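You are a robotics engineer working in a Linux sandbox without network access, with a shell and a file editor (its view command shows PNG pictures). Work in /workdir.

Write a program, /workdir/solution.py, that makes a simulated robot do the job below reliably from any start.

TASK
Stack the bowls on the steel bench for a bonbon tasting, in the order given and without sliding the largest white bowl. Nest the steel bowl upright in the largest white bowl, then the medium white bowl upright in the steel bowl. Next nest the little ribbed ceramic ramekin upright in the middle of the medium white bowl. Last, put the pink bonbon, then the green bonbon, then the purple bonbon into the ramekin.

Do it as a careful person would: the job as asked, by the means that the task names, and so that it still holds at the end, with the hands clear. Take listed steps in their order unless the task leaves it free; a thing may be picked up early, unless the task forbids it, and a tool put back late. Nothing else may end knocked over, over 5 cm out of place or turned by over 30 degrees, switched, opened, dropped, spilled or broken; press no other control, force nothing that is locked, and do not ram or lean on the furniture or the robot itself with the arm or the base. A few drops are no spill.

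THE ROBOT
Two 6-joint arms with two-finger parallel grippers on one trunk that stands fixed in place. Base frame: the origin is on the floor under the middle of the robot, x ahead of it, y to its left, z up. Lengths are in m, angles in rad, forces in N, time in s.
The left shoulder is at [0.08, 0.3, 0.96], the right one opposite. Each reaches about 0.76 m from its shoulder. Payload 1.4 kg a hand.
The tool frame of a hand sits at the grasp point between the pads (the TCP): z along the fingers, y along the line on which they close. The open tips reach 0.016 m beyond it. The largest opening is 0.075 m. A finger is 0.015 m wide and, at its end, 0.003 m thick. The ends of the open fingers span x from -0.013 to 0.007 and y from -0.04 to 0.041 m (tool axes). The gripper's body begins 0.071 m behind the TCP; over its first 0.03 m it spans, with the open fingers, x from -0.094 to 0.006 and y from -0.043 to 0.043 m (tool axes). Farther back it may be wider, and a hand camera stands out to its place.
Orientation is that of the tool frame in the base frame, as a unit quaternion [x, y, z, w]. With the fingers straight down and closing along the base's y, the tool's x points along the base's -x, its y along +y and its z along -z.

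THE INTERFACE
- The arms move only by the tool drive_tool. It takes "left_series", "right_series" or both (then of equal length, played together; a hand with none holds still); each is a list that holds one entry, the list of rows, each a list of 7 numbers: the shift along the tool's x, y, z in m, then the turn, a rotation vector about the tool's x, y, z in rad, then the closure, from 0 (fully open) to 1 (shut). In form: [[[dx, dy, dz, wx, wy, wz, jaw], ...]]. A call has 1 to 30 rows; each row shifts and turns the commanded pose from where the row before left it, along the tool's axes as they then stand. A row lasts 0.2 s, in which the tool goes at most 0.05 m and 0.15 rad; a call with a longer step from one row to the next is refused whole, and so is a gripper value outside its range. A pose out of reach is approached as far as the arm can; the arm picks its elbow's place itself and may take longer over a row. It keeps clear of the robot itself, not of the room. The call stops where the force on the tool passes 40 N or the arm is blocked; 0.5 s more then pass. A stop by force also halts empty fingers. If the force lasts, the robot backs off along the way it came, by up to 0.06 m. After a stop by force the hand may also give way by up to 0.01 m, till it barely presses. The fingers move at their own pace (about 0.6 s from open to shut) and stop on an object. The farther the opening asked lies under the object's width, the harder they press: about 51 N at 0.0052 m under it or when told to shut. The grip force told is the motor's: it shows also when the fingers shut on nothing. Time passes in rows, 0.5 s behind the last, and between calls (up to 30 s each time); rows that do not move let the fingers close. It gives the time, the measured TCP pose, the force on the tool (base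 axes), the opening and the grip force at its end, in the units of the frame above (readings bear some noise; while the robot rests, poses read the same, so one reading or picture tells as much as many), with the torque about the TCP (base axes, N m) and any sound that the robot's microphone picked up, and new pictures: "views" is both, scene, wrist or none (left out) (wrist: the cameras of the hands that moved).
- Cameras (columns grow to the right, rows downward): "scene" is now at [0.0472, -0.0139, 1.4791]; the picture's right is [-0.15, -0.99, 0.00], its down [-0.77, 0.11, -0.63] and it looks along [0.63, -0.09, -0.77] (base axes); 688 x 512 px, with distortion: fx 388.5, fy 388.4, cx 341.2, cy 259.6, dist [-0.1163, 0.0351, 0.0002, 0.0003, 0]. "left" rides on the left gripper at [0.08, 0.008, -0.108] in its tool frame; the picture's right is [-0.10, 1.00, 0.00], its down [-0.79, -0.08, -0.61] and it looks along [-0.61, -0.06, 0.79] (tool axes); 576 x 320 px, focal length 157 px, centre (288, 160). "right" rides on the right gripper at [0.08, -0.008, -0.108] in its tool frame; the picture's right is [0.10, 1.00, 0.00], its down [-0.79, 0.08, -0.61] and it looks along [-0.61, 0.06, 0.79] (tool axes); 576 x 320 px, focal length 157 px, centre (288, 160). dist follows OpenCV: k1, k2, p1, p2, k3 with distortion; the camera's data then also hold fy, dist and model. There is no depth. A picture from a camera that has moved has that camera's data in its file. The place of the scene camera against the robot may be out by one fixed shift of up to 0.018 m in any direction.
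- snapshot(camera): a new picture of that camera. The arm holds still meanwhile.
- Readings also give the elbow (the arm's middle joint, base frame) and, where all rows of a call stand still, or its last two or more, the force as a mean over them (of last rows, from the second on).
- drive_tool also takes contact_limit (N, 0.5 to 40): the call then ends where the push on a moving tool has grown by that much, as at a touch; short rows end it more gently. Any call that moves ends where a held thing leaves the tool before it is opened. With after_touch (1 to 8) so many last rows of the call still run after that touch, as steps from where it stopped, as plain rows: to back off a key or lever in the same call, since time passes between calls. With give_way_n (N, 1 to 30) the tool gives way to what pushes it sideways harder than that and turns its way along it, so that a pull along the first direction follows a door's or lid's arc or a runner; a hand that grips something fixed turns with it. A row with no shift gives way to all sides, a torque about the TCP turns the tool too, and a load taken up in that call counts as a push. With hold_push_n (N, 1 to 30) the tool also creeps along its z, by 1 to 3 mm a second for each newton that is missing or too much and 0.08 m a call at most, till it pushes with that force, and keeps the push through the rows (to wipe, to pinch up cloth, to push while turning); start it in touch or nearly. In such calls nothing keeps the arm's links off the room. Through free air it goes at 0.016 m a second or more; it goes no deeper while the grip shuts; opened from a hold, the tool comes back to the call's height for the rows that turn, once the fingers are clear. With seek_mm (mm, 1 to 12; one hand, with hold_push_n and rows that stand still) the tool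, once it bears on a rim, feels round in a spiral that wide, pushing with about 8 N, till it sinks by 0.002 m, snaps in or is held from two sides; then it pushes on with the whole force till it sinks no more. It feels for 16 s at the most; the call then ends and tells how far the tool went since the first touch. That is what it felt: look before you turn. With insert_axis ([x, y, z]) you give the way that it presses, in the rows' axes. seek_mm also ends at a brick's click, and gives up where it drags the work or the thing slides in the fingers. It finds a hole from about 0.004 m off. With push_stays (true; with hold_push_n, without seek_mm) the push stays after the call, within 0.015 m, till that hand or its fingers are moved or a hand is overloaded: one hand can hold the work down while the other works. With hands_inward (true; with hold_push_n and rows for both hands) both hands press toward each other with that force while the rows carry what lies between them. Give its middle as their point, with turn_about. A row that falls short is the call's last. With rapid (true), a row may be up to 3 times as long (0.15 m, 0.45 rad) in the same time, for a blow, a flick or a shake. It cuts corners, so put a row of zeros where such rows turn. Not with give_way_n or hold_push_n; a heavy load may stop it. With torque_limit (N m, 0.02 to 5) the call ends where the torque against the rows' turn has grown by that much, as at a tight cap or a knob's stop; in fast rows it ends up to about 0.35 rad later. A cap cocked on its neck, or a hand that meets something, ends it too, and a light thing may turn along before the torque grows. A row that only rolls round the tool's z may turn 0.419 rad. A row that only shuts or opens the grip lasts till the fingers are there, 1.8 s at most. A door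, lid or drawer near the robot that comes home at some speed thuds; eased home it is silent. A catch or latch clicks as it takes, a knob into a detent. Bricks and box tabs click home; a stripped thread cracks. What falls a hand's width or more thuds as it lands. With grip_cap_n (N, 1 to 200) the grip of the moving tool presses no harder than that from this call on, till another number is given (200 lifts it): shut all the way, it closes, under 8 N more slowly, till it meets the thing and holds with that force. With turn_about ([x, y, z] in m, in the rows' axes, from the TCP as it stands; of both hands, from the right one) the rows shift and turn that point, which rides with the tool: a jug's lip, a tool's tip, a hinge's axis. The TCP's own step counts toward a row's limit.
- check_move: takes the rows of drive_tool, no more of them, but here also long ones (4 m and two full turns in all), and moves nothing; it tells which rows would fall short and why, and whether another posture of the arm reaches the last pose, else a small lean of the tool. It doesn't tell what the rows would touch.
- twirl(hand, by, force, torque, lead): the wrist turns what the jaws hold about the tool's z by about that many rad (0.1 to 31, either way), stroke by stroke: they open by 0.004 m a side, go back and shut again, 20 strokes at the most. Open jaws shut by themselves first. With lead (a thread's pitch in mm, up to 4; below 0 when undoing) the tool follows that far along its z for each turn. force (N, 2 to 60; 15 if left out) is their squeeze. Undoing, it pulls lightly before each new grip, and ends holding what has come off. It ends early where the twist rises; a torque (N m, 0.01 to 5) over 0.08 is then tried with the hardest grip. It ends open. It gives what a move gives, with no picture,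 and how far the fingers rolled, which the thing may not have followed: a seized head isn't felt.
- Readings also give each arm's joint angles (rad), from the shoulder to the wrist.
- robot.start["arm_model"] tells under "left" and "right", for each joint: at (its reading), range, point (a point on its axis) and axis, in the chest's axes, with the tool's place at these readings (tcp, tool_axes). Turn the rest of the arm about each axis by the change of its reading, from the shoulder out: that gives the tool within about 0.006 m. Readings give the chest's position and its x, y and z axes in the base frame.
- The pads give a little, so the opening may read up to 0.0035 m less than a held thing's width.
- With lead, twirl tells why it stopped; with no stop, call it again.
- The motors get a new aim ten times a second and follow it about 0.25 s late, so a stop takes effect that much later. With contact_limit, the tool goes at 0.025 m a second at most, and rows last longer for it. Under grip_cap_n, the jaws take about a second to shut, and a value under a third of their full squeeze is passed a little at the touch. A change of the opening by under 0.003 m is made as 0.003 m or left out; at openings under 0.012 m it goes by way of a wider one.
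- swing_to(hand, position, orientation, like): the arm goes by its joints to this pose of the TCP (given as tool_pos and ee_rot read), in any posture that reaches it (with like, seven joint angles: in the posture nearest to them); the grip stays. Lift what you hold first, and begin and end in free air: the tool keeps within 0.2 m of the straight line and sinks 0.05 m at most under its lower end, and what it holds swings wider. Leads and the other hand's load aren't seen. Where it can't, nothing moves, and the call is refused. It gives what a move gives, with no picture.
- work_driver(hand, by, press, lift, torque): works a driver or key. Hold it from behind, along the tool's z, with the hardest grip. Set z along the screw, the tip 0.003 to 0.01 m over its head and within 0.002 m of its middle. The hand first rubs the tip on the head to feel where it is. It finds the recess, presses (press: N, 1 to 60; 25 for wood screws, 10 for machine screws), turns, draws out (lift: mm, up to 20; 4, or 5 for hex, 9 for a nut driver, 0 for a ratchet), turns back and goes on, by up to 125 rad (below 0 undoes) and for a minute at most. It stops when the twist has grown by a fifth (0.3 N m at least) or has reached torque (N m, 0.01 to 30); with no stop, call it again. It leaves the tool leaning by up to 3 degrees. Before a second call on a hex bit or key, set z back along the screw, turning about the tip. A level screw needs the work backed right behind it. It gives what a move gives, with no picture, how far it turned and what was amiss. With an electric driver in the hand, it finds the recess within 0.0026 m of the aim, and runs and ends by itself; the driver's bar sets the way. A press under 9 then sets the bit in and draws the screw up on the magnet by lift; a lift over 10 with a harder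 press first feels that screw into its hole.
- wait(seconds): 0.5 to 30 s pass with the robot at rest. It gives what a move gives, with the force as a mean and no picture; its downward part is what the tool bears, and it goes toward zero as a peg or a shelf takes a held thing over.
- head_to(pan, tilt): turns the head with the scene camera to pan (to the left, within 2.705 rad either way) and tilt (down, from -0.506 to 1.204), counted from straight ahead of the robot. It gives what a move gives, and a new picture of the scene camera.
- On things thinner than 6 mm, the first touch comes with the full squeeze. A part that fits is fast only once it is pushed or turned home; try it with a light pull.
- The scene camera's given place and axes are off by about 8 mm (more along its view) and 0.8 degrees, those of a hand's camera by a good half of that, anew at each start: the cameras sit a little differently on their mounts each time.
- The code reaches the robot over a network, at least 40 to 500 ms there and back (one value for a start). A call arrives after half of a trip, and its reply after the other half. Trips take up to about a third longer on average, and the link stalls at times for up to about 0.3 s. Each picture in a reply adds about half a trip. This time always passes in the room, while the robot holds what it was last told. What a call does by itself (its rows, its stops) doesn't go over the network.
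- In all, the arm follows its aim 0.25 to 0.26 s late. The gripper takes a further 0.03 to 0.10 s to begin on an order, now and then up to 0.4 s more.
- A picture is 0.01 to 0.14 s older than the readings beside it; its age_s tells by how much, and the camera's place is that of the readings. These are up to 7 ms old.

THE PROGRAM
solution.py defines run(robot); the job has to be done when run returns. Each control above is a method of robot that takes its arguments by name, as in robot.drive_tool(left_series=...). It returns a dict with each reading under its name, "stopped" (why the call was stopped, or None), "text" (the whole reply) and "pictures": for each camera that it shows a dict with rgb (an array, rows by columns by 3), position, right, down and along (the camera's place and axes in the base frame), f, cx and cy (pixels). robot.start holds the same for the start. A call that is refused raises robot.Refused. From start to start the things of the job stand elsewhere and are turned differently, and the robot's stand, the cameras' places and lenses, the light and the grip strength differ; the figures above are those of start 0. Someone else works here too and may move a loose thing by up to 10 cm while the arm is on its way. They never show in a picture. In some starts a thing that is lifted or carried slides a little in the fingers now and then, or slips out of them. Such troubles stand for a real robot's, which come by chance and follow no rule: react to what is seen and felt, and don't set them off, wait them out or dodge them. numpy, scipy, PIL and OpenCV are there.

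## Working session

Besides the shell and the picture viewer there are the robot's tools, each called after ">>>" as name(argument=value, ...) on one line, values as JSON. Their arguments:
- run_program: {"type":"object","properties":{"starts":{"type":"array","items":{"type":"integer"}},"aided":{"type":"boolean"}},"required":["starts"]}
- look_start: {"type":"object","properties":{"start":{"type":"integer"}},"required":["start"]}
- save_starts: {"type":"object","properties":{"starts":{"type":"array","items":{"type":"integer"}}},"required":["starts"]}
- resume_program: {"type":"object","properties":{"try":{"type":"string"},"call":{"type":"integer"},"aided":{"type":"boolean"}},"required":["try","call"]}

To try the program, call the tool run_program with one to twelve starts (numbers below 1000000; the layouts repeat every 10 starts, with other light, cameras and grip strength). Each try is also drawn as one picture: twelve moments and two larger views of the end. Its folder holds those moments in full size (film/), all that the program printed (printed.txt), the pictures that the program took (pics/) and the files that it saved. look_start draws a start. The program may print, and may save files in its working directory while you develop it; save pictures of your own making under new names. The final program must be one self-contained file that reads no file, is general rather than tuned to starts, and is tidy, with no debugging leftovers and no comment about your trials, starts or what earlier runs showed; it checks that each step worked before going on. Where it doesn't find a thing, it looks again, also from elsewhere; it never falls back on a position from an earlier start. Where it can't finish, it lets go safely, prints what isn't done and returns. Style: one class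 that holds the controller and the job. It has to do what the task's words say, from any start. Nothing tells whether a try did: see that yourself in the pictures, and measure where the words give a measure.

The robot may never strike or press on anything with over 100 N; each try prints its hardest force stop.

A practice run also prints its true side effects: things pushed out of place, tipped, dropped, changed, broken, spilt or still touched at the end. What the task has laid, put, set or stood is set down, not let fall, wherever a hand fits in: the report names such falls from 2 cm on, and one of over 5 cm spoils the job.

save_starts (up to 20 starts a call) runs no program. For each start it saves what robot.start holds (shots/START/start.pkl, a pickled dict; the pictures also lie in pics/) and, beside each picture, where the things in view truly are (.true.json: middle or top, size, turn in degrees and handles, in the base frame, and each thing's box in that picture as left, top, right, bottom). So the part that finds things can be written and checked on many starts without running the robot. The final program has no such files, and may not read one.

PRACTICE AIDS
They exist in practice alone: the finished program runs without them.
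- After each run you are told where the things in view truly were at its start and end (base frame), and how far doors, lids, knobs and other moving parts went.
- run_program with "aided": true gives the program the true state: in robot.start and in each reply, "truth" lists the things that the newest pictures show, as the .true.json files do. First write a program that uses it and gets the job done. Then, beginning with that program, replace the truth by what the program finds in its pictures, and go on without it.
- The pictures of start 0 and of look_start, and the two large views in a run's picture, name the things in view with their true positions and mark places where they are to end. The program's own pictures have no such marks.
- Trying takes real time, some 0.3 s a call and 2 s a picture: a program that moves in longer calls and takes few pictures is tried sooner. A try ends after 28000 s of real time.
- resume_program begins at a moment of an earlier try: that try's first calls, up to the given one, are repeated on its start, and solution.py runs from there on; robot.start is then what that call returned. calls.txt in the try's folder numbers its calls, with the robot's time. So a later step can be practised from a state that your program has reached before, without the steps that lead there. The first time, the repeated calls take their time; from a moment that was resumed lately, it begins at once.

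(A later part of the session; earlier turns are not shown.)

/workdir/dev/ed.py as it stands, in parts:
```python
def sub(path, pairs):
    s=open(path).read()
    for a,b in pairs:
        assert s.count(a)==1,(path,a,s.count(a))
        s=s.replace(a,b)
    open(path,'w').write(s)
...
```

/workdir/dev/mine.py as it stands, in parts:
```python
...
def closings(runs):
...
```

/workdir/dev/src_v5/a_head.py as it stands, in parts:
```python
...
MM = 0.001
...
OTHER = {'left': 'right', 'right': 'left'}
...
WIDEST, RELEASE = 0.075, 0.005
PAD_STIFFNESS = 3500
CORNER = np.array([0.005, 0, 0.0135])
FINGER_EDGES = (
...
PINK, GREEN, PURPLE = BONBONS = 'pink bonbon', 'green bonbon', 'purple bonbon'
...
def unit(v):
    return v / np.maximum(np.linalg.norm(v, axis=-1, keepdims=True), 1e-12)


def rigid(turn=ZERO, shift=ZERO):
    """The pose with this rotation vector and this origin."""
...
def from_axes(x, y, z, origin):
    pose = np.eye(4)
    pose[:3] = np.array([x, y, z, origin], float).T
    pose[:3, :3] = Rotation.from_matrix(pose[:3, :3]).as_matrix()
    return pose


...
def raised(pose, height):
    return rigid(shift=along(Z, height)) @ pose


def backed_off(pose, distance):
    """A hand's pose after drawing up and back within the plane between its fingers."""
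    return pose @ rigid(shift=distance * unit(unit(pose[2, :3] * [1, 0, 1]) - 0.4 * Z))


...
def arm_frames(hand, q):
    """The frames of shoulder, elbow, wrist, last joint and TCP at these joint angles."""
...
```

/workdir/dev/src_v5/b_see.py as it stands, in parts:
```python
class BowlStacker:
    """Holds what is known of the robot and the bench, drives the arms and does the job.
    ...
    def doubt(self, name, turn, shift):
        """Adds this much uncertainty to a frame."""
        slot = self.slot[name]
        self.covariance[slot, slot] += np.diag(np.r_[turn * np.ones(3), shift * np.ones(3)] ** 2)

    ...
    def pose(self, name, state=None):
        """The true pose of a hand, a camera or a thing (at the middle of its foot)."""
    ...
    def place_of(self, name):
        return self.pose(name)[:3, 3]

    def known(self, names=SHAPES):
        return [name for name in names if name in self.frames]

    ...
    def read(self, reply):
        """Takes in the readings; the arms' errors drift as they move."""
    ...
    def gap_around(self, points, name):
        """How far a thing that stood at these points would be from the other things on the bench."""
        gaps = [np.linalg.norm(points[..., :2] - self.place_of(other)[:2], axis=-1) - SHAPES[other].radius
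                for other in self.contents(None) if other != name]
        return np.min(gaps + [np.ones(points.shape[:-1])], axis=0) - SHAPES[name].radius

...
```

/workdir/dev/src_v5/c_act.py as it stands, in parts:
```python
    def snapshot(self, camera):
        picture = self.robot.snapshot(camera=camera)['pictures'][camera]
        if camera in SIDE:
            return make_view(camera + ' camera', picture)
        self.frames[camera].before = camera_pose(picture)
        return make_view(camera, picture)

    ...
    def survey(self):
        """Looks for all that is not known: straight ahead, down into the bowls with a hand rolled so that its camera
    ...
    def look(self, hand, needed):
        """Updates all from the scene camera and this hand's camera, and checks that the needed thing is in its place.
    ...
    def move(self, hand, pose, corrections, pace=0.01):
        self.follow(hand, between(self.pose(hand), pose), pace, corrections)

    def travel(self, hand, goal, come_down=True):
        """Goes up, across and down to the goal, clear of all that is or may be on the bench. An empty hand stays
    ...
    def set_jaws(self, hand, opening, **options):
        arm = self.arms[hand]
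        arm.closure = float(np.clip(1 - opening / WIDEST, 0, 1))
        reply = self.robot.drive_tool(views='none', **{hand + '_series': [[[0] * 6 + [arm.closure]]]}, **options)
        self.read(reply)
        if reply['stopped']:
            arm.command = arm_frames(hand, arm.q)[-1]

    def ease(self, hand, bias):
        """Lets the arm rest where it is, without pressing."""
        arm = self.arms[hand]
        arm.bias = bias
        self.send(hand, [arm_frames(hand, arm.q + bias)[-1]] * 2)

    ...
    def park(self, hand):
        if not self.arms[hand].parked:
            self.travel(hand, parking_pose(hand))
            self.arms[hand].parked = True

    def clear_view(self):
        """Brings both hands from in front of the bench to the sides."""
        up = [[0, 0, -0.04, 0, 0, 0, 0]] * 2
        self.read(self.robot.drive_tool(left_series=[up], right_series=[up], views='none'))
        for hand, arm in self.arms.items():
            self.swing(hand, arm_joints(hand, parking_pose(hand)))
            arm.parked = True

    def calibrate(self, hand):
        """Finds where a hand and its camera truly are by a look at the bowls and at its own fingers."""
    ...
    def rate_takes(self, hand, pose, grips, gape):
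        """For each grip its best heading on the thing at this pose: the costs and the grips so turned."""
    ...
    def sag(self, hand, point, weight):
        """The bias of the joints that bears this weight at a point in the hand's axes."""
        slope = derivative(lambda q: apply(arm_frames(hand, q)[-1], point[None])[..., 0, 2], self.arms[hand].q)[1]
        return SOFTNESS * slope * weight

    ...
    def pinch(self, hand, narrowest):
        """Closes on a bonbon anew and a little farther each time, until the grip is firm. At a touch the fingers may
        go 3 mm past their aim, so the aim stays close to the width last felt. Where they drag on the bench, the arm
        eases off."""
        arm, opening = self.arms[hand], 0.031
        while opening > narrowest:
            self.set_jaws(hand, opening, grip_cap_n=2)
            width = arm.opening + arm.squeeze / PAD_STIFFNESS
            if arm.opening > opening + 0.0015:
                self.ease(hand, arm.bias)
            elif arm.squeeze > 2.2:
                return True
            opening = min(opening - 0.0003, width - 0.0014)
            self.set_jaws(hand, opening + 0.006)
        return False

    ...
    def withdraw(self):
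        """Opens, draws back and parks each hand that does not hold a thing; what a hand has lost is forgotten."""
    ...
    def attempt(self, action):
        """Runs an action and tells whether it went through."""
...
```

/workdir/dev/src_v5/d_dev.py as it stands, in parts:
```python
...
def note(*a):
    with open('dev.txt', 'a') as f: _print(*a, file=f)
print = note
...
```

```bash
cd /workdir/dev; cat > m2.py <<'EOF'
from mine import *
from collections import Counter
C=closings(range(15,32))
print(Counter((c['cap'],c['run']) for c in C))
for cap in sorted({c['cap'] for c in C}):
    S=[c for c in C if c['cap']==cap]
    for lo,hi in (0,.5),(.5,1),(1,1.5),(1.5,2),(2,3),(3,9):
        T=[c for c in S if lo<=c['Wb']-c['ask']<hi]
        if T: print(cap,f'   depth {lo}..{hi}: n {len(T)} stop {sum(c["stop"] for c in T)} F>6 {sum(c["F"]>6 for c in T)}')
print('stops at cap 2:')
for c in C:
    if c['cap']==2 and c['stop'] and c['Wb']==c['Wb'] and c['run']>=22: print(f"{c['run']}:{c['s']} d{c['Wb']-c['ask']:.1f} o{c['o']-c['ask']:+.1f} F{c['F']:.1f} dW{c['Wa']-c['Wb']:+.1f} dt{c['dt']:.1f}",end=' | ')
EOF
python m2.py
```

```text
Counter({(2, 22): 746, (2, 27): 608, (200, 25): 509, (1, 26): 305, (1.5, 21): 303, (2, 29): 272, (200, 20): 266, (200, 31): 197, (2, 23): 179, (200, 28): 124, (200, 15): 110, (4, 17): 91, (2, 26): 82, (2.0, 28): 67, (2, 31): 44, (4.0, 28): 39, (4, 19): 36, (2, 19): 36, (200, 19): 36, (7.5, 28): 35, (1.0, 28): 26, (3, 19): 2})
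1    depth 0..0.5: n 21 stop 0 F>6 0
1    depth 0.5..1: n 35 stop 1 F>6 2
1    depth 1..1.5: n 29 stop 6 F>6 1
1    depth 1.5..2: n 19 stop 3 F>6 3
1    depth 2..3: n 9 stop 0 F>6 1
1    depth 3..9: n 2 stop 1 F>6 0
1.5    depth 0..0.5: n 10 stop 1 F>6 0
1.5    depth 0.5..1: n 8 stop 0 F>6 0
1.5    depth 1..1.5: n 28 stop 3 F>6 2
1.5    depth 1.5..2: n 72 stop 5 F>6 4
1.5    depth 2..3: n 71 stop 0 F>6 8
2    depth 0..0.5: n 127 stop 1 F>6 3
2    depth 0.5..1: n 163 stop 12 F>6 7
2    depth 1..1.5: n 206 stop 9 F>6 2
2    depth 1.5..2: n 137 stop 7 F>6 4
2    depth 2..3: n 65 stop 2 F>6 0
2    depth 3..9: n 16 stop 0 F>6 1
4    depth 0..0.5: n 1 stop 0 F>6 0
4    depth 0.5..1: n 5 stop 1 F>6 0
4    depth 1..1.5: n 12 stop 1 F>6 3
4    depth 1.5..2: n 6 stop 2 F>6 1
4    depth 2..3: n 12 stop 0 F>6 3
4    depth 3..9: n 1 stop 0 F>6 0
7.5    depth 0.5..1: n 6 stop 0 F>6 2
7.5    depth 1..1.5: n 9 stop 3 F>6 1
7.5    depth 1.5..2: n 5 stop 4 F>6 3
7.5    depth 2..3: n 4 stop 0 F>6 1
200    depth 0..0.5: n 62 stop 2 F>6 8
200    depth 0.5..1: n 116 stop 15 F>6 18
200    depth 1..1.5: n 133 stop 35 F>6 45
200    depth 1.5..2: n 92 stop 22 F>6 21
200    depth 2..3: n 56 stop 9 F>6 4
200    depth 3..9: n 24 stop 3 F>6 3
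stops at cap 2:
22:22 d1.7 o+0.1 F1.8 dW-1.0 dt1.4 | 22:22 d1.0 o+0.1 F2.9 dW-0.0 dt2.0 | 22:22 d0.7 o+0.1 F1.7 dW-0.6 dt1.4 | 22:23 d1.4 o+0.2 F5.0 dW-0.1 dt1.8 | 22:23 d0.7 o-1.4 F6.2 dW+0.0 dt1.6 | 22:23 d0.8 o+0.0 F2.4 dW-0.7 dt1.7 | 22:23 d0.9 o+0.2 F2.8 dW+0.1 dt1.7 | 22:23 d0.9 o+0.0 F3.3 dW+nan dt1.3 | 22:29 d0.8 o-0.0 F1.7 dW-0.5 dt1.3 | 22:29 d1.7 o+0.0 F5.5 dW-0.2 dt1.4 | 26:21 d1.7 o+0.0 F6.6 dW-0.0 dt1.4 | 26:22 d1.6 o-0.0 F5.9 dW-0.1 dt1.4 | 27:20 d2.0 o-0.0 F3.3 dW+nan dt1.9 | 27:20 d1.6 o-0.1 F4.5 dW+nan dt1.8 | 27:20 d1.0 o+0.1 F2.2 dW-0.5 dt1.2 | 27:21 d1.8 o-0.2 F0.0 dW+nan dt1.5 | 27:22 d1.3 o-0.3 F4.6 dW+nan dt1.6 | 27:22 d0.5 o+0.2 F1.8 dW+0.2 dt1.9 | 27:22 d2.0 o-2.1 F2.3 dW+nan dt1.3 | 27:22 d1.5 o-0.1 F4.1 dW+nan dt2.1 | 27:22 d0.8 o-0.0 F1.4 dW-0.5 dt1.6 | 27:27 d0.7 o+0.1 F2.3 dW+nan dt2.0 | 27:27 d0.6 o-1.5 F10.3 dW+nan dt1.7 | 27:27 d0.8 o-1.7 F8.7 dW+nan dt1.7 | 27:27 d0.4 o+0.1 F1.2 dW-0.1 dt1.6 | 28:21 d-0.4 o-2.0 F6.5 dW-3.5 dt1.2 | 28:29 d1.4 o+0.1 F5.9 dW+0.2 dt1.4 | 29:11 d1.4 o-0.0 F6.2 dW+nan dt1.2 | 29:16 d1.4 o-0.2 F4.6 dW+nan dt1.3 | 29:18 d1.6 o-0.2 F5.8 dW+nan dt1.4 | 31:21 d1.2 o+0.2 F2.9 dW-0.3 dt1.7 | 
```

```bash
cd /workdir/dev; python - <<'EOF'
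from ed import *
sub(A,[("PAD_STIFFNESS = 3500\n","PAD_STIFFNESS = 3500\n")])
sub(C,[("opening = min(opening - 0.0003, width - 0.0014)\n            self.set_jaws(hand, opening + 0.006)","opening = min(opening - 0.0003, width - 0.0009)\n            self.set_jaws(hand, opening + 0.009)")])
EOF
cat > src/x_exp9.py <<'EOF'

class Exp(Dev):
    out = ''
    def update(s, views, hands=()): return BowlStacker.update(s, views, hands)
    def fit(s, views, names):
        r = super().fit(views, [n for n in names if n not in BOWLS[1:] or not s.only])
        for n in s.known(names): r.setdefault(n, SimpleNamespace(cameras=set(), missed=False, gone=False, support=0, weight=0))
        return r
    only = False
    def jaws(s, hand, opening, rows=1, **o):
        arm = s.arms[hand]; arm.closure = float(1 - opening / WIDEST)
        r = s.robot.drive_tool(views='none', **{hand + '_series': [[[0, 0, 0, 0, 0, 0, arm.closure]] * rows]}, **o); s.read(r)
        if r['stopped']: arm.command = arm_frames(hand, arm.q)[-1]
        return bool(r['stopped'])
    def touch(s, hand, pose, force):
        arm = s.arms[hand]
        s.move(hand, raised(pose, 0.006), 2)
        bias = arm.bias
        s.move(hand, raised(pose, -0.005), 0)
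        s.ease(hand, bias - s.sag(hand, CORNER, force))
        arm.bias = bias
    def series(s, hand, name, count, pitch):
        arm = s.arms[hand]; s.tag = name
        for p in np.radians(np.arange(pitch, 50, 3)):
            cos, sin = np.cos(p), np.sin(p); x, z = -sin * Z - cos * Y, -cos * Z + sin * Y
            g = from_axes(x, np.cross(z, x), z, 3 * MM * Z) @ rigid(shift=-CORNER)
            c, g = s.rate_takes(hand, s.pose(name), g[None], 0.046); g = g[0]
            if c[0] < 1.9: break
        if not c[0] < 3.5: return
        if not arm.calibrated: s.only = False; s.calibrate(hand); s.only = True
        s.park(OTHER[hand])
        s.set_jaws(hand, 0.046, grip_cap_n=2)
        s.travel(hand, backed_off(s.pose(name) @ g, 0.05)); s.look(hand, name)
        a = unit(g[:3, 2] * [1, 1, 0])
        for k in range(count):
            s.move(hand, backed_off(s.pose(name) @ g, 0.03), 1, 0.015); s.look(hand, None)
            if s.place_of(name)[0] < 0.515 or s.gap_around(s.place_of(name), name) < 0.02: break
            t0 = np.array(s.robot.truth[name]['centre'])
            force = (1.3, 2.4)[s.rng.integers(2)]
            s.touch(hand, rigid(shift=a * s.rng.uniform(-.0065, .003)) @ s.pose(name) @ g, force)
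            s.update([s.snapshot('scene'), s.snapshot(hand)])
            m = (s.place_of(hand) - (s.pose(name) @ g)[:3, 3]) * 1e3; z0 = s.place_of(hand)[2]
            T = 0.031 if name == PINK else 0.030; out = ''; ok = False; stalls = 0; n = 0
            while T > (0.0245 if name == PINK else 0.0255):
                stop = s.jaws(hand, T, grip_cap_n=2); n += 1
                width = arm.opening + arm.squeeze / PAD_STIFFNESS
                if arm.squeeze > 0.6 or stop: out += f' {T * 1e3:.1f}>{arm.opening * 1e3:.1f}/{arm.squeeze:.1f}' + '!' * stop
                if arm.opening > T + 0.0015: stalls += 1; s.ease(hand, arm.bias)
                elif arm.squeeze > 2.2: ok = True; break
                T = min(T - 0.0003, width - 0.0009)
                s.jaws(hand, T + 0.009)
            dz = (s.place_of(hand)[2] - z0) * 1e3
            s.jaws(hand, 0.046); s.snapshot(hand); t1 = np.array(s.robot.truth[name]['centre'])
            note('TRY', name[:3], hand[0], f'{np.degrees(p):.0f}', force, f'{m @ a:.1f} {m[2]:.1f} {int(ok)} {width * 1e3:.1f} {(t1 - t0) @ a * 1e3:.1f} {dz:.1f} {stalls} {n} {s.robot.truth[name]["tilt"]} :', out)
            s.doubt(name, 0, np.array([0.003, 0.003, 0]))
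            if s.robot.truth[name]['tilt'] > 20: break
        s.jaws(hand, 0.046); s.move(hand, backed_off(s.pose(hand), 0.05), 0, 0.02); s.doubt(name, 0, np.array([0.006, 0.006, 0]))
    def work(s):
        s.rng = np.random.default_rng(int(s.robot.start['pictures']['scene']['rgb'].sum()))
        s.clear_view(); s.survey()
        for hand, name, pitch, n in ('left', PURPLE, 26, 8), ('left', PURPLE, 38, 8), ('left', GREEN, 38, 6), ('left', GREEN, 46, 6), ('right', GREEN, 44, 6), ('right', PURPLE, 36, 6), ('right', PINK, 46, 8):
            try:
                s.only = True
                if name not in s.frames: s.withdraw(); s.only = False; s.survey(); s.only = True
                if name not in s.frames or s.place_of(name)[0] < 0.515: continue
                s.series(hand, name, n, pitch)
            except (RuntimeError, s.robot.Refused) as e:
                note('ERR', e); s.attempt(lambda: s.set_jaws(hand, 0.044)); s.attempt(s.withdraw)
        s.withdraw()
Dev = Exp
EOF
cat src/a_head.py src/b_see.py src/c_act.py src/d_dev.py src/x_exp9.py > ../solution.py; python -m py_compile ../solution.py; rm -rf ../__pycache__
```

```text
(no output)
```

>>> run_program(starts=[11,12,13,14,18,19], aided=true)

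```text
start 11: the program ran to its end; ended at 301 s after 297 calls; force stops 0; side effects: none; picture: runs/032_start11/film.png
truly, at the start (base frame, m): mixing bowl middle [0.711, -0.399, 0.938], turned -163.0 degrees; mixing bowl middle [0.69, -0.06, 0.943], turned 0.0 degrees; weighing bowl middle [0.746, 0.182, 0.935], turned 87.0 degrees; ramekin middle [0.657, 0.369, 0.923], turned -126.0 degrees; heart bonbon middle [0.59, -0.182, 0.907], turned 0.0 degrees; pointed bonbon middle [0.566, 0.141, 0.912], turned -48.0 degrees; domed bonbon middle [0.627, 0.132, 0.909], turned 29.0 degrees; round bonbon middle [0.65, 0.48, 0.91], turned 0.0 degrees
truly, at the end (base frame, m): mixing bowl middle [0.711, -0.399, 0.938], turned -163.0 degrees; mixing bowl middle [0.69, -0.06, 0.943], turned 0.0 degrees; weighing bowl middle [0.746, 0.182, 0.935], turned 87.0 degrees; ramekin middle [0.657, 0.369, 0.923], turned -126.0 degrees; heart bonbon middle [0.598, -0.187, 0.907], turned 7.0 degrees; pointed bonbon middle [0.566, 0.141, 0.912], turned -48.0 degrees; domed bonbon middle [0.601, 0.136, 0.909], turned 28.0 degrees; round bonbon middle [0.65, 0.48, 0.91], turned 0.0 degrees

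start 12: the program ran to its end; ended at 451 s after 404 calls; force stops 0; side effects: none; picture: runs/032_start12/film.png
truly, at the start (base frame, m): mixing bowl middle [0.687, -0.357, 0.938], turned 92.0 degrees; mixing bowl middle [0.64, -0.06, 0.943], turned 0.0 degrees; weighing bowl middle [0.685, 0.137, 0.935], turned -83.0 degrees; ramekin middle [0.565, 0.283, 0.923], turned 87.0 degrees; heart bonbon middle [0.515, -0.287, 0.907], turned -93.0 degrees; pointed bonbon middle [0.516, 0.179, 0.912], turned 179.0 degrees; domed bonbon middle [0.527, 0.072, 0.909], turned 162.0 degrees; round bonbon middle [0.6, 0.48, 0.91], turned 0.0 degrees; domed bonbon middle [0.829, 0.385, 0.913], turned -100.0 degrees; open gift box middle [0.84, 0.23, 0.916], turned -90.0 degrees
truly, at the end (base frame, m): mixing bowl middle [0.687, -0.357, 0.938], turned 92.0 degrees; mixing bowl middle [0.64, -0.06, 0.943], turned 0.0 degrees; weighing bowl middle [0.685, 0.137, 0.935], turned -83.0 degrees; ramekin middle [0.565, 0.283, 0.923], turned 87.0 degrees; heart bonbon middle [0.506, -0.27, 0.907], turned -89.0 degrees; pointed bonbon middle [0.513, 0.177, 0.912], turned 179.0 degrees; domed bonbon middle [0.513, 0.064, 0.909], turned 148.0 degrees; round bonbon middle [0.6, 0.48, 0.91], turned 0.0 degrees

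start 13: the program ran to its end; ended at 431 s after 430 calls; force stops 0; side effects: none; picture: runs/032_start13/film.png
truly, at the start (base frame, m): mixing bowl middle [0.675, -0.392, 0.938], turned 83.0 degrees; mixing bowl middle [0.584, -0.062, 0.943], turned 102.0 degrees; weighing bowl middle [0.64, 0.16, 0.935], turned 0.0 degrees; ramekin middle [0.587, 0.397, 0.923], turned -20.0 degrees; heart bonbon middle [0.601, -0.262, 0.907], turned 163.0 degrees; pointed bonbon middle [0.599, 0.286, 0.912], turned 10.0 degrees; domed bonbon middle [0.518, 0.139, 0.909], turned 81.0 degrees; round bonbon middle [0.6, 0.48, 0.91], turned 0.0 degrees; domed bonbon middle [0.829, 0.385, 0.913], turned -100.0 degrees
truly, at the end (base frame, m): mixing bowl middle [0.675, -0.392, 0.938], turned 83.0 degrees; mixing bowl middle [0.584, -0.062, 0.943], turned 102.0 degrees; weighing bowl middle [0.64, 0.16, 0.935], turned 0.0 degrees; ramekin middle [0.587, 0.397, 0.923], turned -20.0 degrees; heart bonbon middle [0.604, -0.262, 0.907], turned 178.0 degrees; pointed bonbon middle [0.607, 0.257, 0.912], turned 2.0 degrees; domed bonbon middle [0.518, 0.139, 0.909], turned 81.0 degrees; round bonbon middle [0.6, 0.48, 0.91], turned 0.0 degrees

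start 14: the program ran to its end; ended at 1320 s after 1021 calls; force stops 0; side effects: bonbon pistachio broken; picture: runs/032_start14/film.png
truly, at the start (base frame, m): mixing bowl middle [0.625, -0.5, 0.938], turned 163.0 degrees; mixing bowl middle [0.64, -0.16, 0.943], turned 0.0 degrees; weighing bowl middle [0.668, 0.123, 0.935], turned 118.0 degrees; ramekin middle [0.7, 0.347, 0.923], turned -85.0 degrees; heart bonbon middle [0.521, -0.322, 0.907], turned 30.0 degrees; pointed bonbon middle [0.526, 0.072, 0.912], turned 126.0 degrees; domed bonbon middle [0.616, -0.02, 0.909], turned 172.0 degrees; domed bonbon middle [0.829, 0.285, 0.913], turned -100.0 degrees; domed bonbon middle [0.828, 0.347, 0.913], turned -105.0 degrees; domed bonbon middle [0.826, 0.411, 0.913], turned -92.0 degrees
truly, at the end (base frame, m): mixing bowl middle [0.625, -0.5, 0.938], turned 163.0 degrees; mixing bowl middle [0.64, -0.16, 0.943], turned 0.0 degrees; weighing bowl middle [0.668, 0.123, 0.935], turned 118.0 degrees; ramekin middle [0.7, 0.347, 0.923], turned -85.0 degrees; heart bonbon middle [0.526, -0.326, 0.907], turned 36.0 degrees; pointed bonbon middle [0.529, 0.081, 0.912], turned 128.0 degrees; domed bonbon middle [0.612, -0.014, 0.909], turned 152.0 degrees; round bonbon middle [0.6, 0.38, 0.91], turned 0.0 degrees

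start 18: the program ran to its end; ended at 597 s after 491 calls; force stops 0; side effects: none; picture: runs/032_start18/film.png
truly, at the start (base frame, m): mixing bowl middle [0.722, -0.327, 0.938], turned -11.0 degrees; mixing bowl middle [0.647, -0.088, 0.943], turned 173.0 degrees; weighing bowl middle [0.713, 0.152, 0.935], turned -87.0 degrees; ramekin middle [0.682, 0.343, 0.923], turned 148.0 degrees; heart bonbon middle [0.562, -0.251, 0.907], turned -98.0 degrees; pointed bonbon middle [0.568, 0.348, 0.912], turned -4.0 degrees; domed bonbon middle [0.598, 0.166, 0.909], turned -124.0 degrees; round bonbon middle [0.65, 0.48, 0.91], turned 0.0 degrees
truly, at the end (base frame, m): mixing bowl middle [0.722, -0.327, 0.938], turned -11.0 degrees; mixing bowl middle [0.647, -0.088, 0.943], turned 173.0 degrees; weighing bowl middle [0.713, 0.152, 0.935], turned -87.0 degrees; ramekin middle [0.682, 0.343, 0.923], turned 148.0 degrees; heart bonbon middle [0.565, -0.25, 0.907], turned -92.0 degrees; pointed bonbon middle [0.565, 0.343, 0.912], turned -3.0 degrees; domed bonbon middle [0.627, 0.084, 0.909], turned -123.0 degrees; round bonbon middle [0.65, 0.48, 0.91], turned 0.0 degrees

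start 19: the program ran to its end; ended at 7 s after 6 calls; force stops 0; side effects: none; picture: runs/032_start19/film.png
truly, at the start (base frame, m): mixing bowl middle [0.648, -0.429, 0.938], turned -72.0 degrees; mixing bowl middle [0.64, -0.11, 0.943], turned 0.0 degrees; weighing bowl middle [0.64, 0.11, 0.935], turned 0.0 degrees; ramekin middle [0.567, 0.324, 0.923], turned 75.0 degrees; heart bonbon middle [0.524, -0.238, 0.907], turned 177.0 degrees; pointed bonbon middle [0.634, 0.218, 0.912], turned -79.0 degrees; domed bonbon middle [0.517, 0.081, 0.909], turned -146.0 degrees; round bonbon middle [0.6, 0.43, 0.91], turned 0.0 degrees; domed bonbon middle [0.829, 0.335, 0.913], turned -100.0 degrees; domed bonbon middle [0.828, 0.397, 0.913], turned -105.0 degrees
truly, at the end (base frame, m): mixing bowl middle [0.648, -0.429, 0.938], turned -72.0 degrees; mixing bowl middle [0.64, -0.11, 0.943], turned 0.0 degrees; weighing bowl middle [0.64, 0.11, 0.935], turned 0.0 degrees; ramekin middle [0.567, 0.324, 0.923], turned 75.0 degrees; heart bonbon middle [0.524, -0.238, 0.907], turned 177.0 degrees; pointed bonbon middle [0.634, 0.218, 0.912], turned -79.0 degrees; domed bonbon middle [0.517, 0.081, 0.909], turned -146.0 degrees; round bonbon middle [0.6, 0.43, 0.91], turned 0.0 degrees
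```

```bash
cd /workdir/runs; for d in 032_start*; do echo $d; grep -h "^TRY\|^ERR\|Trace" $d/dev.txt | cut -c5-150; done
```

```text
032_start11
pur l 32 1.3 2.2 -1.5 0 25.4 -0.7 1.2 0 5 0 :  26.0>26.2/1.0!
pur l 32 1.3 2.3 -1.5 0 25.4 -25.4 0.4 0 5 0 :  30.0>28.6/1.7
pin r 46 1.3 -5.7 1.3 1 27.8 -0.6 -0.4 0 6 0 :  27.1>27.4/2.2 26.8>27.4/1.1 26.5>27.0/2.7
pin r 46 1.3 -4.8 2.9 1 27.5 0.0 0.1 0 9 0 :  27.2>27.2/2.0 26.9>27.4/0.9 26.6>26.6/1.9 26.2>27.0/1.9 25.9>26.6/3.0
pin r 46 2.4 -2.7 2.8 1 27.5 0.5 -0.1 0 4 0 :  26.8>26.8/2.4
pin r 46 1.3 -0.4 3.5 1 27.6 0.3 0.2 0 6 0 :  28.3>27.4/1.2 26.8>27.5/1.1 26.5>26.9/1.5 26.2>26.4/4.1
pin r 46 1.3 3.6 3.1 1 27.8 -0.2 0.1 0 4 0 :  27.7>27.6/1.0 27.0>27.0/2.7!
pin r 46 1.3 3.1 2.0 1 28.0 0.3 0.1 0 5 0 :  27.4>27.6/1.4 27.1>25.4/9.2!
pin r 46 2.4 -1.4 1.4 1 27.2 0.7 -0.2 0 8 0 :  27.4>27.4/0.7 26.7>26.6/1.9 26.2>26.8/2.2 25.9>26.3/3.0
pin r 46 1.3 -3.6 1.7 1 27.0 -0.5 0.2 0 5 0 :  27.5>26.6/1.5 26.1>26.2/2.8
032_start12
pur l 26 1.3 2.1 -0.8 0 25.6 -3.1 -0.0 0 5 0 : 
pur l 26 1.3 2.1 0.2 0 26.1 -2.8 -0.1 0 3 0 : 
pur l 26 2.4 -1.6 0.9 1 29.2 0.6 -0.4 0 1 0 :  30.0>28.4/2.7
pur l 26 2.4 -0.1 0.2 1 29.5 -0.2 0.1 0 1 0 :  30.0>28.8/2.3
pur l 26 1.3 -0.7 0.2 1 28.6 -0.1 -0.1 0 5 0 :  29.0>28.8/1.1 28.2>28.1/1.7 27.7>27.7/3.3
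pur l 26 2.4 -2.0 -0.7 1 27.9 1.0 -0.4 0 5 0 :  27.7>27.7/1.2 27.1>27.2/2.4
pur l 26 1.3 -2.5 -0.7 1 28.8 -0.5 -0.5 0 2 0 :  30.0>28.4/1.7 28.0>27.9/3.1
pur l 26 2.4 -1.3 -1.2 1 28.7 1.1 1.0 0 2 0 :  30.0>28.4/2.0 28.1>26.8/6.7!
pur l 38 1.3 -5.9 -1.1 0 25.7 3.0 0.0 0 4 0 :  27.9>27.7/0.7
pur l 38 1.3 -3.6 -0.9 0 26.1 2.4 -0.1 0 5 0 : 
gre l 38 2.4 -3.9 -0.1 1 28.3 0.2 0.2 0 4 0 :  27.4>27.4/3.1
pin r 46 2.4 -6.7 1.5 1 28.8 0.7 0.4 0 4 0 :  28.4>28.3/1.5 27.8>28.3/2.0 27.5>27.7/3.8
pin r 46 1.3 -4.5 1.1 1 28.2 0.7 -0.0 0 5 0 :  27.7>27.9/2.1 27.4>27.4/2.7
pin r 46 2.4 2.8 1.2 1 28.3 0.7 0.1 0 5 0 :  28.4>28.3/0.9 27.7>27.5/2.7
pin r 46 1.3 -1.9 0.7 1 27.9 0.7 0.3 0 5 0 :  27.9>28.1/1.0! 27.5>26.8/3.7
pin r 46 1.3 -7.6 0.8 1 28.2 -0.0 0.3 0 4 0 :  28.4>28.3/1.0 27.7>27.5/2.4
pin r 46 2.4 -2.4 0.7 1 27.5 0.7 0.5 1 5 0 :  31.0>40.3/3.8 26.9>27.0/2.1 26.6>26.6/3.2!
pin r 46 1.3 -0.3 0.9 1 28.1 1.4 0.3 0 4 0 :  27.5>27.4/2.5
pin r 46 2.4 -3.1 0.7 1 27.8 0.7 1.0 0 5 0 :  27.9>27.5/0.9 26.9>26.8/3.5!
032_start13
gre l 38 2.4 -3.0 -2.6 0 25.8 6.4 -0.1 0 7 0 :  28.2>28.5/1.7 27.9>26.2/1.9 25.8>26.5/1.3 25.5>25.3/1.8
gre l 38 1.3 -6.3 -2.5 0 25.4 0.2 0.0 0 4 0 : 
gre l 38 2.4 -0.4 -2.2 0 26.1 4.5 0.9 0 5 0 :  30.0>29.0/0.7 28.3>28.3/2.1! 28.0>27.5/1.6 27.1>26.0/2.0 25.7>25.5/2.0
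gre l 38 1.3 1.9 -1.2 1 28.2 -0.1 -0.5 0 4 0 :  28.6>28.8/1.1! 28.2>28.0/2.0 27.7>27.5/2.4!
gre l 38 2.4 -3.8 -2.1 0 25.7 2.5 0.6 0 7 0 :  26.6>26.5/0.9 25.9>26.0/2.1! 25.6>25.3/1.5
gre l 38 1.3 -3.8 -1.4 1 26.9 -0.5 0.3 0 4 0 :  26.6>27.0/1.3 26.3>26.2/2.6
gre l 46 1.3 -1.8 -1.7 0 25.5 3.5 -0.3 0 6 0 :  27.6>27.8/0.8 27.1>27.0/2.1 26.7>26.5/1.4 26.0>26.7/1.6 25.7>25.0/1.7
gre l 46 1.3 -0.6 -2.5 0 24.4 3.5 0.2 0 4 0 :  27.1>26.2/1.1 25.6>23.8/2.2
gre l 46 2.4 1.0 -2.4 0 24.9 7.1 0.0 0 3 0 :  30.0>28.0/1.0 27.4>27.5/1.7
pin r 46 1.3 1.1 0.3 1 28.8 0.7 1.3 0 5 0 :  28.5>28.5/0.8! 27.8>28.0/2.7
pin r 46 2.4 -1.8 -0.0 1 28.5 0.0 1.3 1 4 0 :  31.0>30.0/0.8 29.3>32.3/1.1 27.7>27.8/2.5
pin r 46 1.3 -5.0 -0.8 1 28.5 0.7 -0.1 0 5 0 :  28.1>28.3/0.7 27.6>27.8/2.4
pin r 46 1.3 1.8 -0.9 1 27.7 0.0 0.1 0 8 0 :  28.2>28.3/1.1 27.7>27.8/1.6 27.4>28.0/1.9 27.1>27.5/2.1 26.8>27.0/2.6
pin r 46 2.4 -0.5 -1.1 1 27.8 0.7 0.6 0 7 0 :  27.9>27.8/0.8 27.1>27.2/1.6 26.8>27.5/0.8 26.5>27.0/2.7
pin r 46 1.3 -3.4 -0.8 1 27.5 0.0 -0.3 0 5 0 :  27.2>27.2/1.5 26.7>26.7/2.8
pin r 46 2.4 -5.0 -1.1 1 27.4 0.7 -0.6 0 7 0 :  31.0>31.0/0.8 27.6>27.5/1.1 26.9>27.0/1.3 26.5>26.5/3.2
pin r 46 1.3 1.3 -0.8 1 27.4 -0.7 -0.1 0 7 0 :  30.7>30.5/0.7 27.0>27.0/1.0! 26.4>26.0/5.0
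032_start14
pur l 47 1.3 -3.4 0.3 1 27.5 0.9 1.8 0 5 0 :  28.3>28.5/0.8 27.8>27.8/1.3 27.3>26.2/4.6!
pur l 47 2.4 -2.7 0.5 1 27.8 0.4 0.8 0 4 0 :  27.7>27.8/1.9 27.4>27.4/1.6! 27.0>26.9/3.1!
pur l 47 2.4 2.3 0.2 0 26.1 -3.1 -0.0 0 6 0 :  30.0>28.8/0.8 26.6>26.7/1.6 26.3>26.7/0.7
pur l 47 2.4 3.1 0.4 0 25.9 -1.4 -0.3 0 8 0 :  30.0>30.4/0.9 26.5>26.7/1.8
pur l 47 2.4 1.1 0.5 0 24.0 -10.3 0.1 0 7 0 :  30.0>30.6/1.0 29.2>29.2/1.1 27.5>27.6/1.1 27.0>26.7/1.8
pur l 47 2.4 2.6 0.2 0 26.0 0.0 0.1 0 4 0 : 
pur l 47 1.3 -1.3 0.1 1 28.8 0.9 -0.3 0 3 0 :  30.0>28.3/1.9 27.9>28.5/1.5 27.6>28.1/2.6
pur l 47 2.4 -2.7 0.3 1 29.0 -0.2 -0.2 0 2 0 :  30.0>28.3/1.5 27.8>28.1/3.3
pur l 47 1.3 -4.8 0.6 0 26.0 5.0 0.0 0 5 0 :  27.6>27.6/1.6 27.2>27.8/2.2
pur l 47 2.4 -4.2 0.3 0 26.3 1.6 -0.1 0 3 0 : 
pur l 47 1.3 -4.7 0.2 0 25.5 2.2 0.0 0 3 0 : 
pur l 47 2.4 4.7 0.4 0 26.0 0.2 0.3 0 6 0 : 
pur l 47 2.4 -2.4 0.6 1 27.9 1.5 1.0 0 4 0 :  30.0>28.8/1.3 28.3>28.1/1.2 27.5>27.6/1.7! 27.2>27.1/2.8
pur l 47 2.4 3.8 0.5 0 25.5 -2.3 -0.0 0 5 0 : 
pur l 47 2.4 -2.6 0.7 1 28.9 1.1 -0.6 0 3 0 :  30.0>28.5/2.1 27.9>28.1/2.7
pur l 47 1.3 -0.1 0.6 0 26.3 -2.5 0.6 0 3 0 : 
gre l 38 2.4 -3.5 1.1 1 28.5 -0.6 -0.6 0 2 0 :  30.0>28.5/1.3 28.0>26.7/6.4
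gre l 38 1.3 -5.1 1.3 1 27.8 0.6 0.2 0 5 0 :  27.7>27.6/1.4 27.1>26.9/3.2
gre l 38 2.4 -1.9 1.6 1 28.2 0.0 -0.1 0 3 0 :  30.0>28.3/0.9 27.7>27.8/1.1 27.2>27.4/2.7
gre l 38 1.3 -1.0 1.8 1 27.9 -0.3 -0.4 0 2 0 :  27.5>26.9/3.4
gre l 38 2.4 -2.2 1.6 1 28.0 -1.0 0.1 0 5 0 :  30.0>28.3/1.1 27.7>28.1/1.0 27.4>27.4/2.1 27.1>27.6/1.4 26.8>26.9/4.0
gre l 38 2.4 -4.1 1.8 1 31.2 0.1 -0.2 0 2 1 :  30.0>28.1/1.5 27.6>26.7/15.9
gre l 46 2.4 -0.2 0.5 0 26.0 -1.4 -0.1 0 5 1 : 
gre l 46 2.4 -0.5 0.1 0 26.0 0.3 0.4 0 3 1 :  30.0>28.3/0.8
gre l 46 1.3 2.2 -0.2 0 26.0 -0.7 0.5 0 3 1 : 
gre l 46 2.4 -3.4 0.0 0 25.6 -0.7 0.2 0 4 1 : 
gre l 46 1.3 -0.8 -0.1 0 25.7 0.7 0.1 0 5 1 :  25.9>25.5/0.7
gre l 46 1.3 -3.8 -0.3 0 25.5 -0.7 -0.0 0 5 1 : 
gre r 44 1.3 -3.3 -0.6 1 26.5 -0.5 -0.0 0 5 1 :  26.0>26.2/1.9 25.7>25.1/5.0
gre r 44 2.4 -1.1 -0.6 1 26.7 -0.5 -0.6 0 4 1 :  26.7>26.7/0.8 26.0>26.0/2.5
gre r 44 1.3 -4.8 -0.9 1 26.6 0.5 -0.1 0 4 1 :  26.2>26.2/1.4 25.7>25.8/2.7
gre r 44 1.3 -5.2 -0.9 1 26.3 -0.1 0.0 0 4 1 :  26.0>25.3/3.4
gre r 44 2.4 -0.6 -1.0 1 26.4 0.5 0.2 0 6 1 :  30.0>28.8/0.9 26.2>26.7/1.5 25.9>26.0/1.6! 25.6>25.5/3.3
gre r 44 2.4 -4.4 -0.9 1 26.4 0.7 0.3 0 5 1 :  26.7>26.7/1.0 26.1>24.8/5.5
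pur r 48 1.3 0.9 -0.4 1 28.1 -0.1 -0.5 0 2 0 :  30.0>28.3/1.4 27.8>26.5/5.7
pur r 48 1.3 -5.5 -0.6 1 29.4 0.9 1.4 0 5 0 :  27.6>27.8/1.4 27.3>26.2/11.2
pur r 48 2.4 -6.2 -0.5 1 28.3 0.0 0.2 0 6 0 :  27.7>27.6/2.1 27.3>27.8/1.9 27.0>27.6/2.5
pur r 48 1.3 -1.7 -0.6 1 27.9 0.0 -0.1 0 6 0 :  28.1>28.3/1.2 27.7>27.6/1.6 27.2>27.1/2.8
pur r 48 1.3 -3.4 -0.6 1 28.2 -0.2 -0.2 0 3 0 :  30.0>28.3/1.1 27.7>27.6/1.8 27.2>27.4/2.7
pur r 48 2.4 -3.4 -0.6 1 28.5 0.1 -0.5 0 3 0 :  28.0>28.1/1.4 27.6>26.5/7.1
pin r 46 1.3 -6.1 2.4 1 30.1 0.0 0.0 0 5 0 :  28.6>28.8/1.5 28.3>27.6/8.7
pin r 46 1.3 -5.8 2.3 1 28.8 0.0 0.1 0 4 0 :  30.6>30.4/1.1 28.3>27.8/3.4
pin r 46 1.3 -3.4 2.0 1 28.8 1.1 0.0 0 4 0 :  28.3>28.3/1.9 27.9>26.9/6.7
pin r 46 1.3 0.7 1.8 1 28.6 0.8 0.0 0 3 0 :  28.1>27.6/3.6
pin r 46 2.4 -2.6 1.9 1 28.5 -0.8 -0.0 0 5 0 :  27.6>27.8/1.6 27.3>27.4/3.7
pin r 46 2.4 0.8 1.7 1 28.5 0.8 0.1 0 6 0 :  28.3>28.3/1.2 27.7>28.3/1.4 27.4>27.6/3.2
pin r 46 1.3 0.5 1.9 1 28.4 0.0 -0.0 0 6 0 :  28.2>28.1/1.6 27.7>28.1/1.0 27.4>27.6/2.8
pin r 46 1.3 -1.5 1.9 1 28.6 -0.1 0.1 0 3 0 :  27.6>27.4/4.1
032_start18
The purple bonbon is not seen where it was expected.
pur l 41 2.4 3.3 -0.2 0 25.9 -1.0 0.1 0 5 0 : 
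pur l 41 2.4 2.6 0.5 0 26.2 -1.0 -0.4 0 2 0 : 
pur l 41 2.4 -3.7 1.2 1 29.0 -0.1 0.1 0 2 0 :  30.0>28.8/1.7 28.4>28.2/2.7
pur l 41 1.3 -5.0 1.0 1 29.2 0.3 0.0 0 3 0 :  30.0>28.8/2.1 28.5>29.1/1.6 28.2>28.5/2.6
gre l 38 1.3 -0.5 -2.4 1 29.2 0.5 -0.1 0 6 0 :  28.8>29.1/1.0 28.5>28.5/2.0 28.2>28.8/1.3 27.9>28.2/3.4
gre l 38 2.4 -4.8 -2.4 1 28.3 0.0 0.6 1 3 0 :  30.0>31.8/1.6 28.2>27.6/2.3
gre l 38 1.3 -0.0 -2.4 1 28.9 -0.6 0.0 0 3 0 :  28.6>28.8/0.8 28.1>28.2/2.3
gre l 38 1.3 -4.0 -2.7 1 28.9 0.0 0.1 0 3 0 :  28.1>28.2/2.6
gre l 38 2.4 1.7 -2.5 1 31.5 -0.1 0.2 0 2 0 :  30.0>28.8/1.6 28.4>28.8/9.5
gre l 38 1.3 -4.1 -3.0 1 28.0 0.5 0.7 1 3 0 :  30.0>39.6/2.2 28.2>27.3/2.5
gre l 46 2.4 -4.1 -1.7 1 28.8 0.8 0.7 1 6 0 :  30.0>40.8/1.3 28.8>28.8/1.0 28.2>28.2/1.9 27.8>28.5/1.2 27.5>27.9/3.2
gre l 46 2.4 -0.8 -1.5 1 32.1 -0.2 0.4 1 5 0 :  30.0>34.2/1.1 28.2>28.2/1.8 27.8>28.2/13.8
gre l 46 1.3 -0.8 -1.6 1 28.6 -0.6 0.4 0 4 0 :  28.5>28.5/1.1 27.9>27.9/2.5
gre l 46 2.4 -5.2 -1.3 1 28.5 0.6 0.8 1 4 0 :  30.0>32.7/1.9 28.1>27.6/3.0
gre l 46 2.4 -3.2 -1.6 1 28.8 -0.2 -0.4 0 2 0 :  30.0>28.2/1.4 27.7>27.9/3.3
gre l 46 1.3 -5.2 -1.3 1 28.7 0.2 -0.2 0 5 0 :  30.0>28.5/2.1 28.2>28.5/1.1 27.9>27.9/2.0 27.6>28.2/1.4 27.3>27.9/2.7
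pin r 46 2.4 -3.0 0.5 1 32.9 0.0 0.3 0 1 0 :  31.0>32.1/2.8
pin r 46 1.3 -0.6 -0.1 1 33.8 0.5 -0.0 0 1 0 :  31.0>32.1/6.0
pin r 46 2.4 -3.6 -0.4 1 29.9 0.5 -0.5 0 3 0 :  29.5>29.4/1.5 28.9>29.1/2.7
pin r 46 2.4 -3.5 -0.5 1 30.1 0.5 -0.1 0 5 0 :  31.0>31.2/0.8 30.5>30.6/1.2 29.5>29.4/1.1 28.8>29.1/3.6
pin r 46 2.4 -5.2 -0.5 1 32.3 0.1 -0.1 0 1 0 :  31.0>31.5/2.7
pin r 46 1.3 -3.4 -0.4 1 32.8 0.0 0.1 0 1 0 :  31.0>32.1/2.3
pin r 46 1.3 -4.1 -0.2 1 32.9 0.0 0.3 0 1 0 :  31.0>31.8/3.9
pin r 46 1.3 -4.4 -0.1 1 29.2 0.7 0.5 0 4 0 :  28.9>29.1/1.0! 28.5>28.5/2.4
032_start19
```

```bash
cd /workdir/runs/032_start14; ls pics | head -8; ls pics | wc -l; grep -v "jaws\|ease" dev.txt | sed -n '1,40p' | cut -c1-170
```

```text
000_left.json
000_left.png
000_right.json
000_right.png
000_scene.json
000_scene.png
004_scene.json
004_scene.png
526
[  9    20s]     move l to [ 485.4  -49.3 1080.1] miss [-0.4  0.2 -1.5] 0.4deg lean 10 calls 2 bias [ 1  1 -4  1  2 -2]
[ 13    28s]     move l to [601.2 -26.1 964.6] miss [ 0.2  0.4 -0.7] 0.4deg lean 0 calls 1 bias [  1   6 -15  10   4   1]
[ 17    33s]     move l to [604.7 -29.1 945.1] miss [-0.0 -0.6  2.0] 0.4deg lean 0 calls 2 bias [ 1  5 -7  5  6  6]
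[ 20    36s]     move l to [608.2 -30.2 921.9] miss [0.2 0.8 0.7] 0.5deg lean 0 calls 1 bias [ 0  4 -3  1  2  6]
[ 21    38s]     move l to [608.2 -30.2 910.9] miss [ 1.6 -0.8  5.9] 0.7deg lean 0 calls 1 bias [ 1  5  3 -1  4  4]
   !! 33 drive_tool stopped in row 1 (left hand): the held thing left the tool; the commanded pose is now the measured one {}
TRY pur l 47 1.3 -3.4 0.3 1 27.5 0.9 1.8 0 5 0 :  28.3>28.5/0.8 27.8>27.8/1.3 27.3>26.2/4.6!
[ 37    59s]     move l to [606.2 -27.9 945.0] miss [-0.9 -0.2  0.4] 0.5deg lean 1 calls 2 bias [ 2  3  0 -7  3  0]
[ 40    62s]     move l to [608.5 -28.4 921.8] miss [ 0.1  0.8 -0.3] 0.4deg lean 0 calls 1 bias [  2   9 -14   3   2  -2]
[ 41    63s]     move l to [608.5 -28.4 910.8] miss [1.9 1.6 4.7] 0.5deg lean 0 calls 1 bias [  4  11 -10   1   2  -3]
   !! 49 drive_tool stopped in row 1 (left hand): the held thing left the tool; the commanded pose is now the measured one {}
   !! 51 drive_tool stopped in row 1 (left hand): the held thing left the tool; the commanded pose is now the measured one {}
TRY pur l 47 2.4 -2.7 0.5 1 27.8 0.4 0.8 0 4 0 :  27.7>27.8/1.9 27.4>27.4/1.6! 27.0>26.9/3.1!
[ 55    82s]     move l to [606.2 -25.9 945.0] miss [ 0.9 -0.2  1.9] 0.3deg lean 1 calls 2 bias [  2   5 -14   4   1  -2]
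[ 59    87s]     move l to [613.5 -28.8 921.7] miss [ 0.4 -0.5  0.5] 0.2deg lean 2 calls 2 bias [ 2  4 -3 -1 -1 -3]
[ 60    89s]     move l to [613.5 -28.8 910.7] miss [ 0.7 -0.6  4.2] 0.7deg lean 1 calls 1 bias [ 2  9 -8  5  0 -2]
TRY pur l 47 2.4 2.3 0.2 0 26.1 -3.1 -0.0 0 6 0 :  30.0>28.8/0.8 26.6>26.7/1.6 26.3>26.7/0.7
[ 79   114s]     move l to [606.5 -24.4 944.9] miss [-0.0  0.3 -3.8] 0.4deg lean 1 calls 2 bias [  1   1 -10   5   2  -2]
[ 83   118s]     move l to [611.5 -27.2 921.7] miss [-0.6 -0.7  0.4] 0.2deg lean 1 calls 2 bias [ 0  3 -8  1  0  0]
[ 84   120s]     move l to [611.5 -27.2 910.7] miss [ 0.6 -0.8  5.2] 0.8deg lean 0 calls 1 bias [ -1   8 -13   6   0   1]
TRY pur l 47 2.4 3.1 0.4 0 25.9 -1.4 -0.3 0 8 0 :  30.0>30.4/0.9 26.5>26.7/1.8
[107   149s]     move l to [604.6 -23.3 944.9] miss [ 0.3 -0.6 -1.8] 0.2deg lean 0 calls 2 bias [ -1   1 -13   8   2   0]
[112   155s]     move l to [609.2 -25.0 921.7] miss [ 0.3 -0.3  1.7] 0.2deg lean 0 calls 3 bias [-2  3 -7  3 -1 -1]
[113   157s]     move l to [609.2 -25.0 910.7] miss [ 0.7 -1.1  5.5] 0.7deg lean 0 calls 1 bias [-3  8 -7  6 -3 -1]
TRY pur l 47 2.4 1.1 0.5 0 24.0 -10.3 0.1 0 7 0 :  30.0>30.6/1.0 29.2>29.2/1.1 27.5>27.6/1.1 27.0>26.7/1.8
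[134   183s]     move l to [604.1 -22.2 944.9] miss [ 0.1 -0.7  0.0] 0.2deg lean 0 calls 2 bias [-3 -3 -2 -2 -1 -3]
[137   187s]     move l to [603.0 -21.9 921.7] miss [ 0.4 -0.1  1.0] 0.3deg lean 0 calls 1 bias [-3 -2 -4  0 -2 -4]
[138   188s]     move l to [603.0 -21.9 910.7] miss [ 1.4 -1.0  5.2] 0.7deg lean 0 calls 1 bias [-3  0  0  1  0 -3]
TRY pur l 47 2.4 2.6 0.2 0 26.0 0.0 0.1 0 4 0 : 
[152   205s]     move l to [597.4 -18.6 944.9] miss [0.7 0.8 0.5] 0.3deg lean 0 calls 1 bias [-2 -4  1 -3  1 -2]
[157   211s]     move l to [597.7 -18.6 921.7] miss [-0.9  1.0 -1.4] 0.1deg lean 0 calls 3 bias [-1  2 -6  4  2  1]
[158   212s]     move l to [597.7 -18.6 910.7] miss [ 1.9 -0.8  5.5] 1.0deg lean 0 calls 1 bias [-1  6 -7  9  1  0]
TRY pur l 47 1.3 -1.3 0.1 1 28.8 0.9 -0.3 0 3 0 :  30.0>28.3/1.9 27.9>28.5/1.5 27.6>28.1/2.6
[170   227s]     move l to [595.4 -17.2 944.9] miss [0.0 0.9 1.2] 0.1deg lean 0 calls 2 bias [ 1 -2 -9  1  2  0]
[175   233s]     move l to [596.4 -18.0 921.7] miss [-0.2  1.3 -2.7] 0.2deg lean 0 calls 3 bias [  2   2 -15  10   1  -2]
[176   234s]     move l to [596.4 -18.0 910.7] miss [ 1.9 -0.7  5.0] 0.8deg lean 0 calls 1 bias [  2   4 -12  12   0  -1]
TRY pur l 47 2.4 -2.7 0.3 1 29.0 -0.2 -0.2 0 2 0 :  30.0>28.3/1.5 27.8>28.1/3.3
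[186   246s]     move l to [588.8 -12.2 964.6] miss [1.2 0.1 1.0] 0.2deg lean 0 calls 1 bias [ 3 -1 -9  8  1 -1]
[188   249s]     move l to [591.5 -13.4 964.4] miss [-1.9 -1.2  9.8] 0.7deg lean 0 calls 1 bias [ 1  7 -7  4  1 -4]
[192   254s]     move l to [597.5 -19.3 944.9] miss [-0.7 -0.5 -0.6] 0.3deg lean 0 calls 2 bias [-1  5 -5  3 -2 -1]
```

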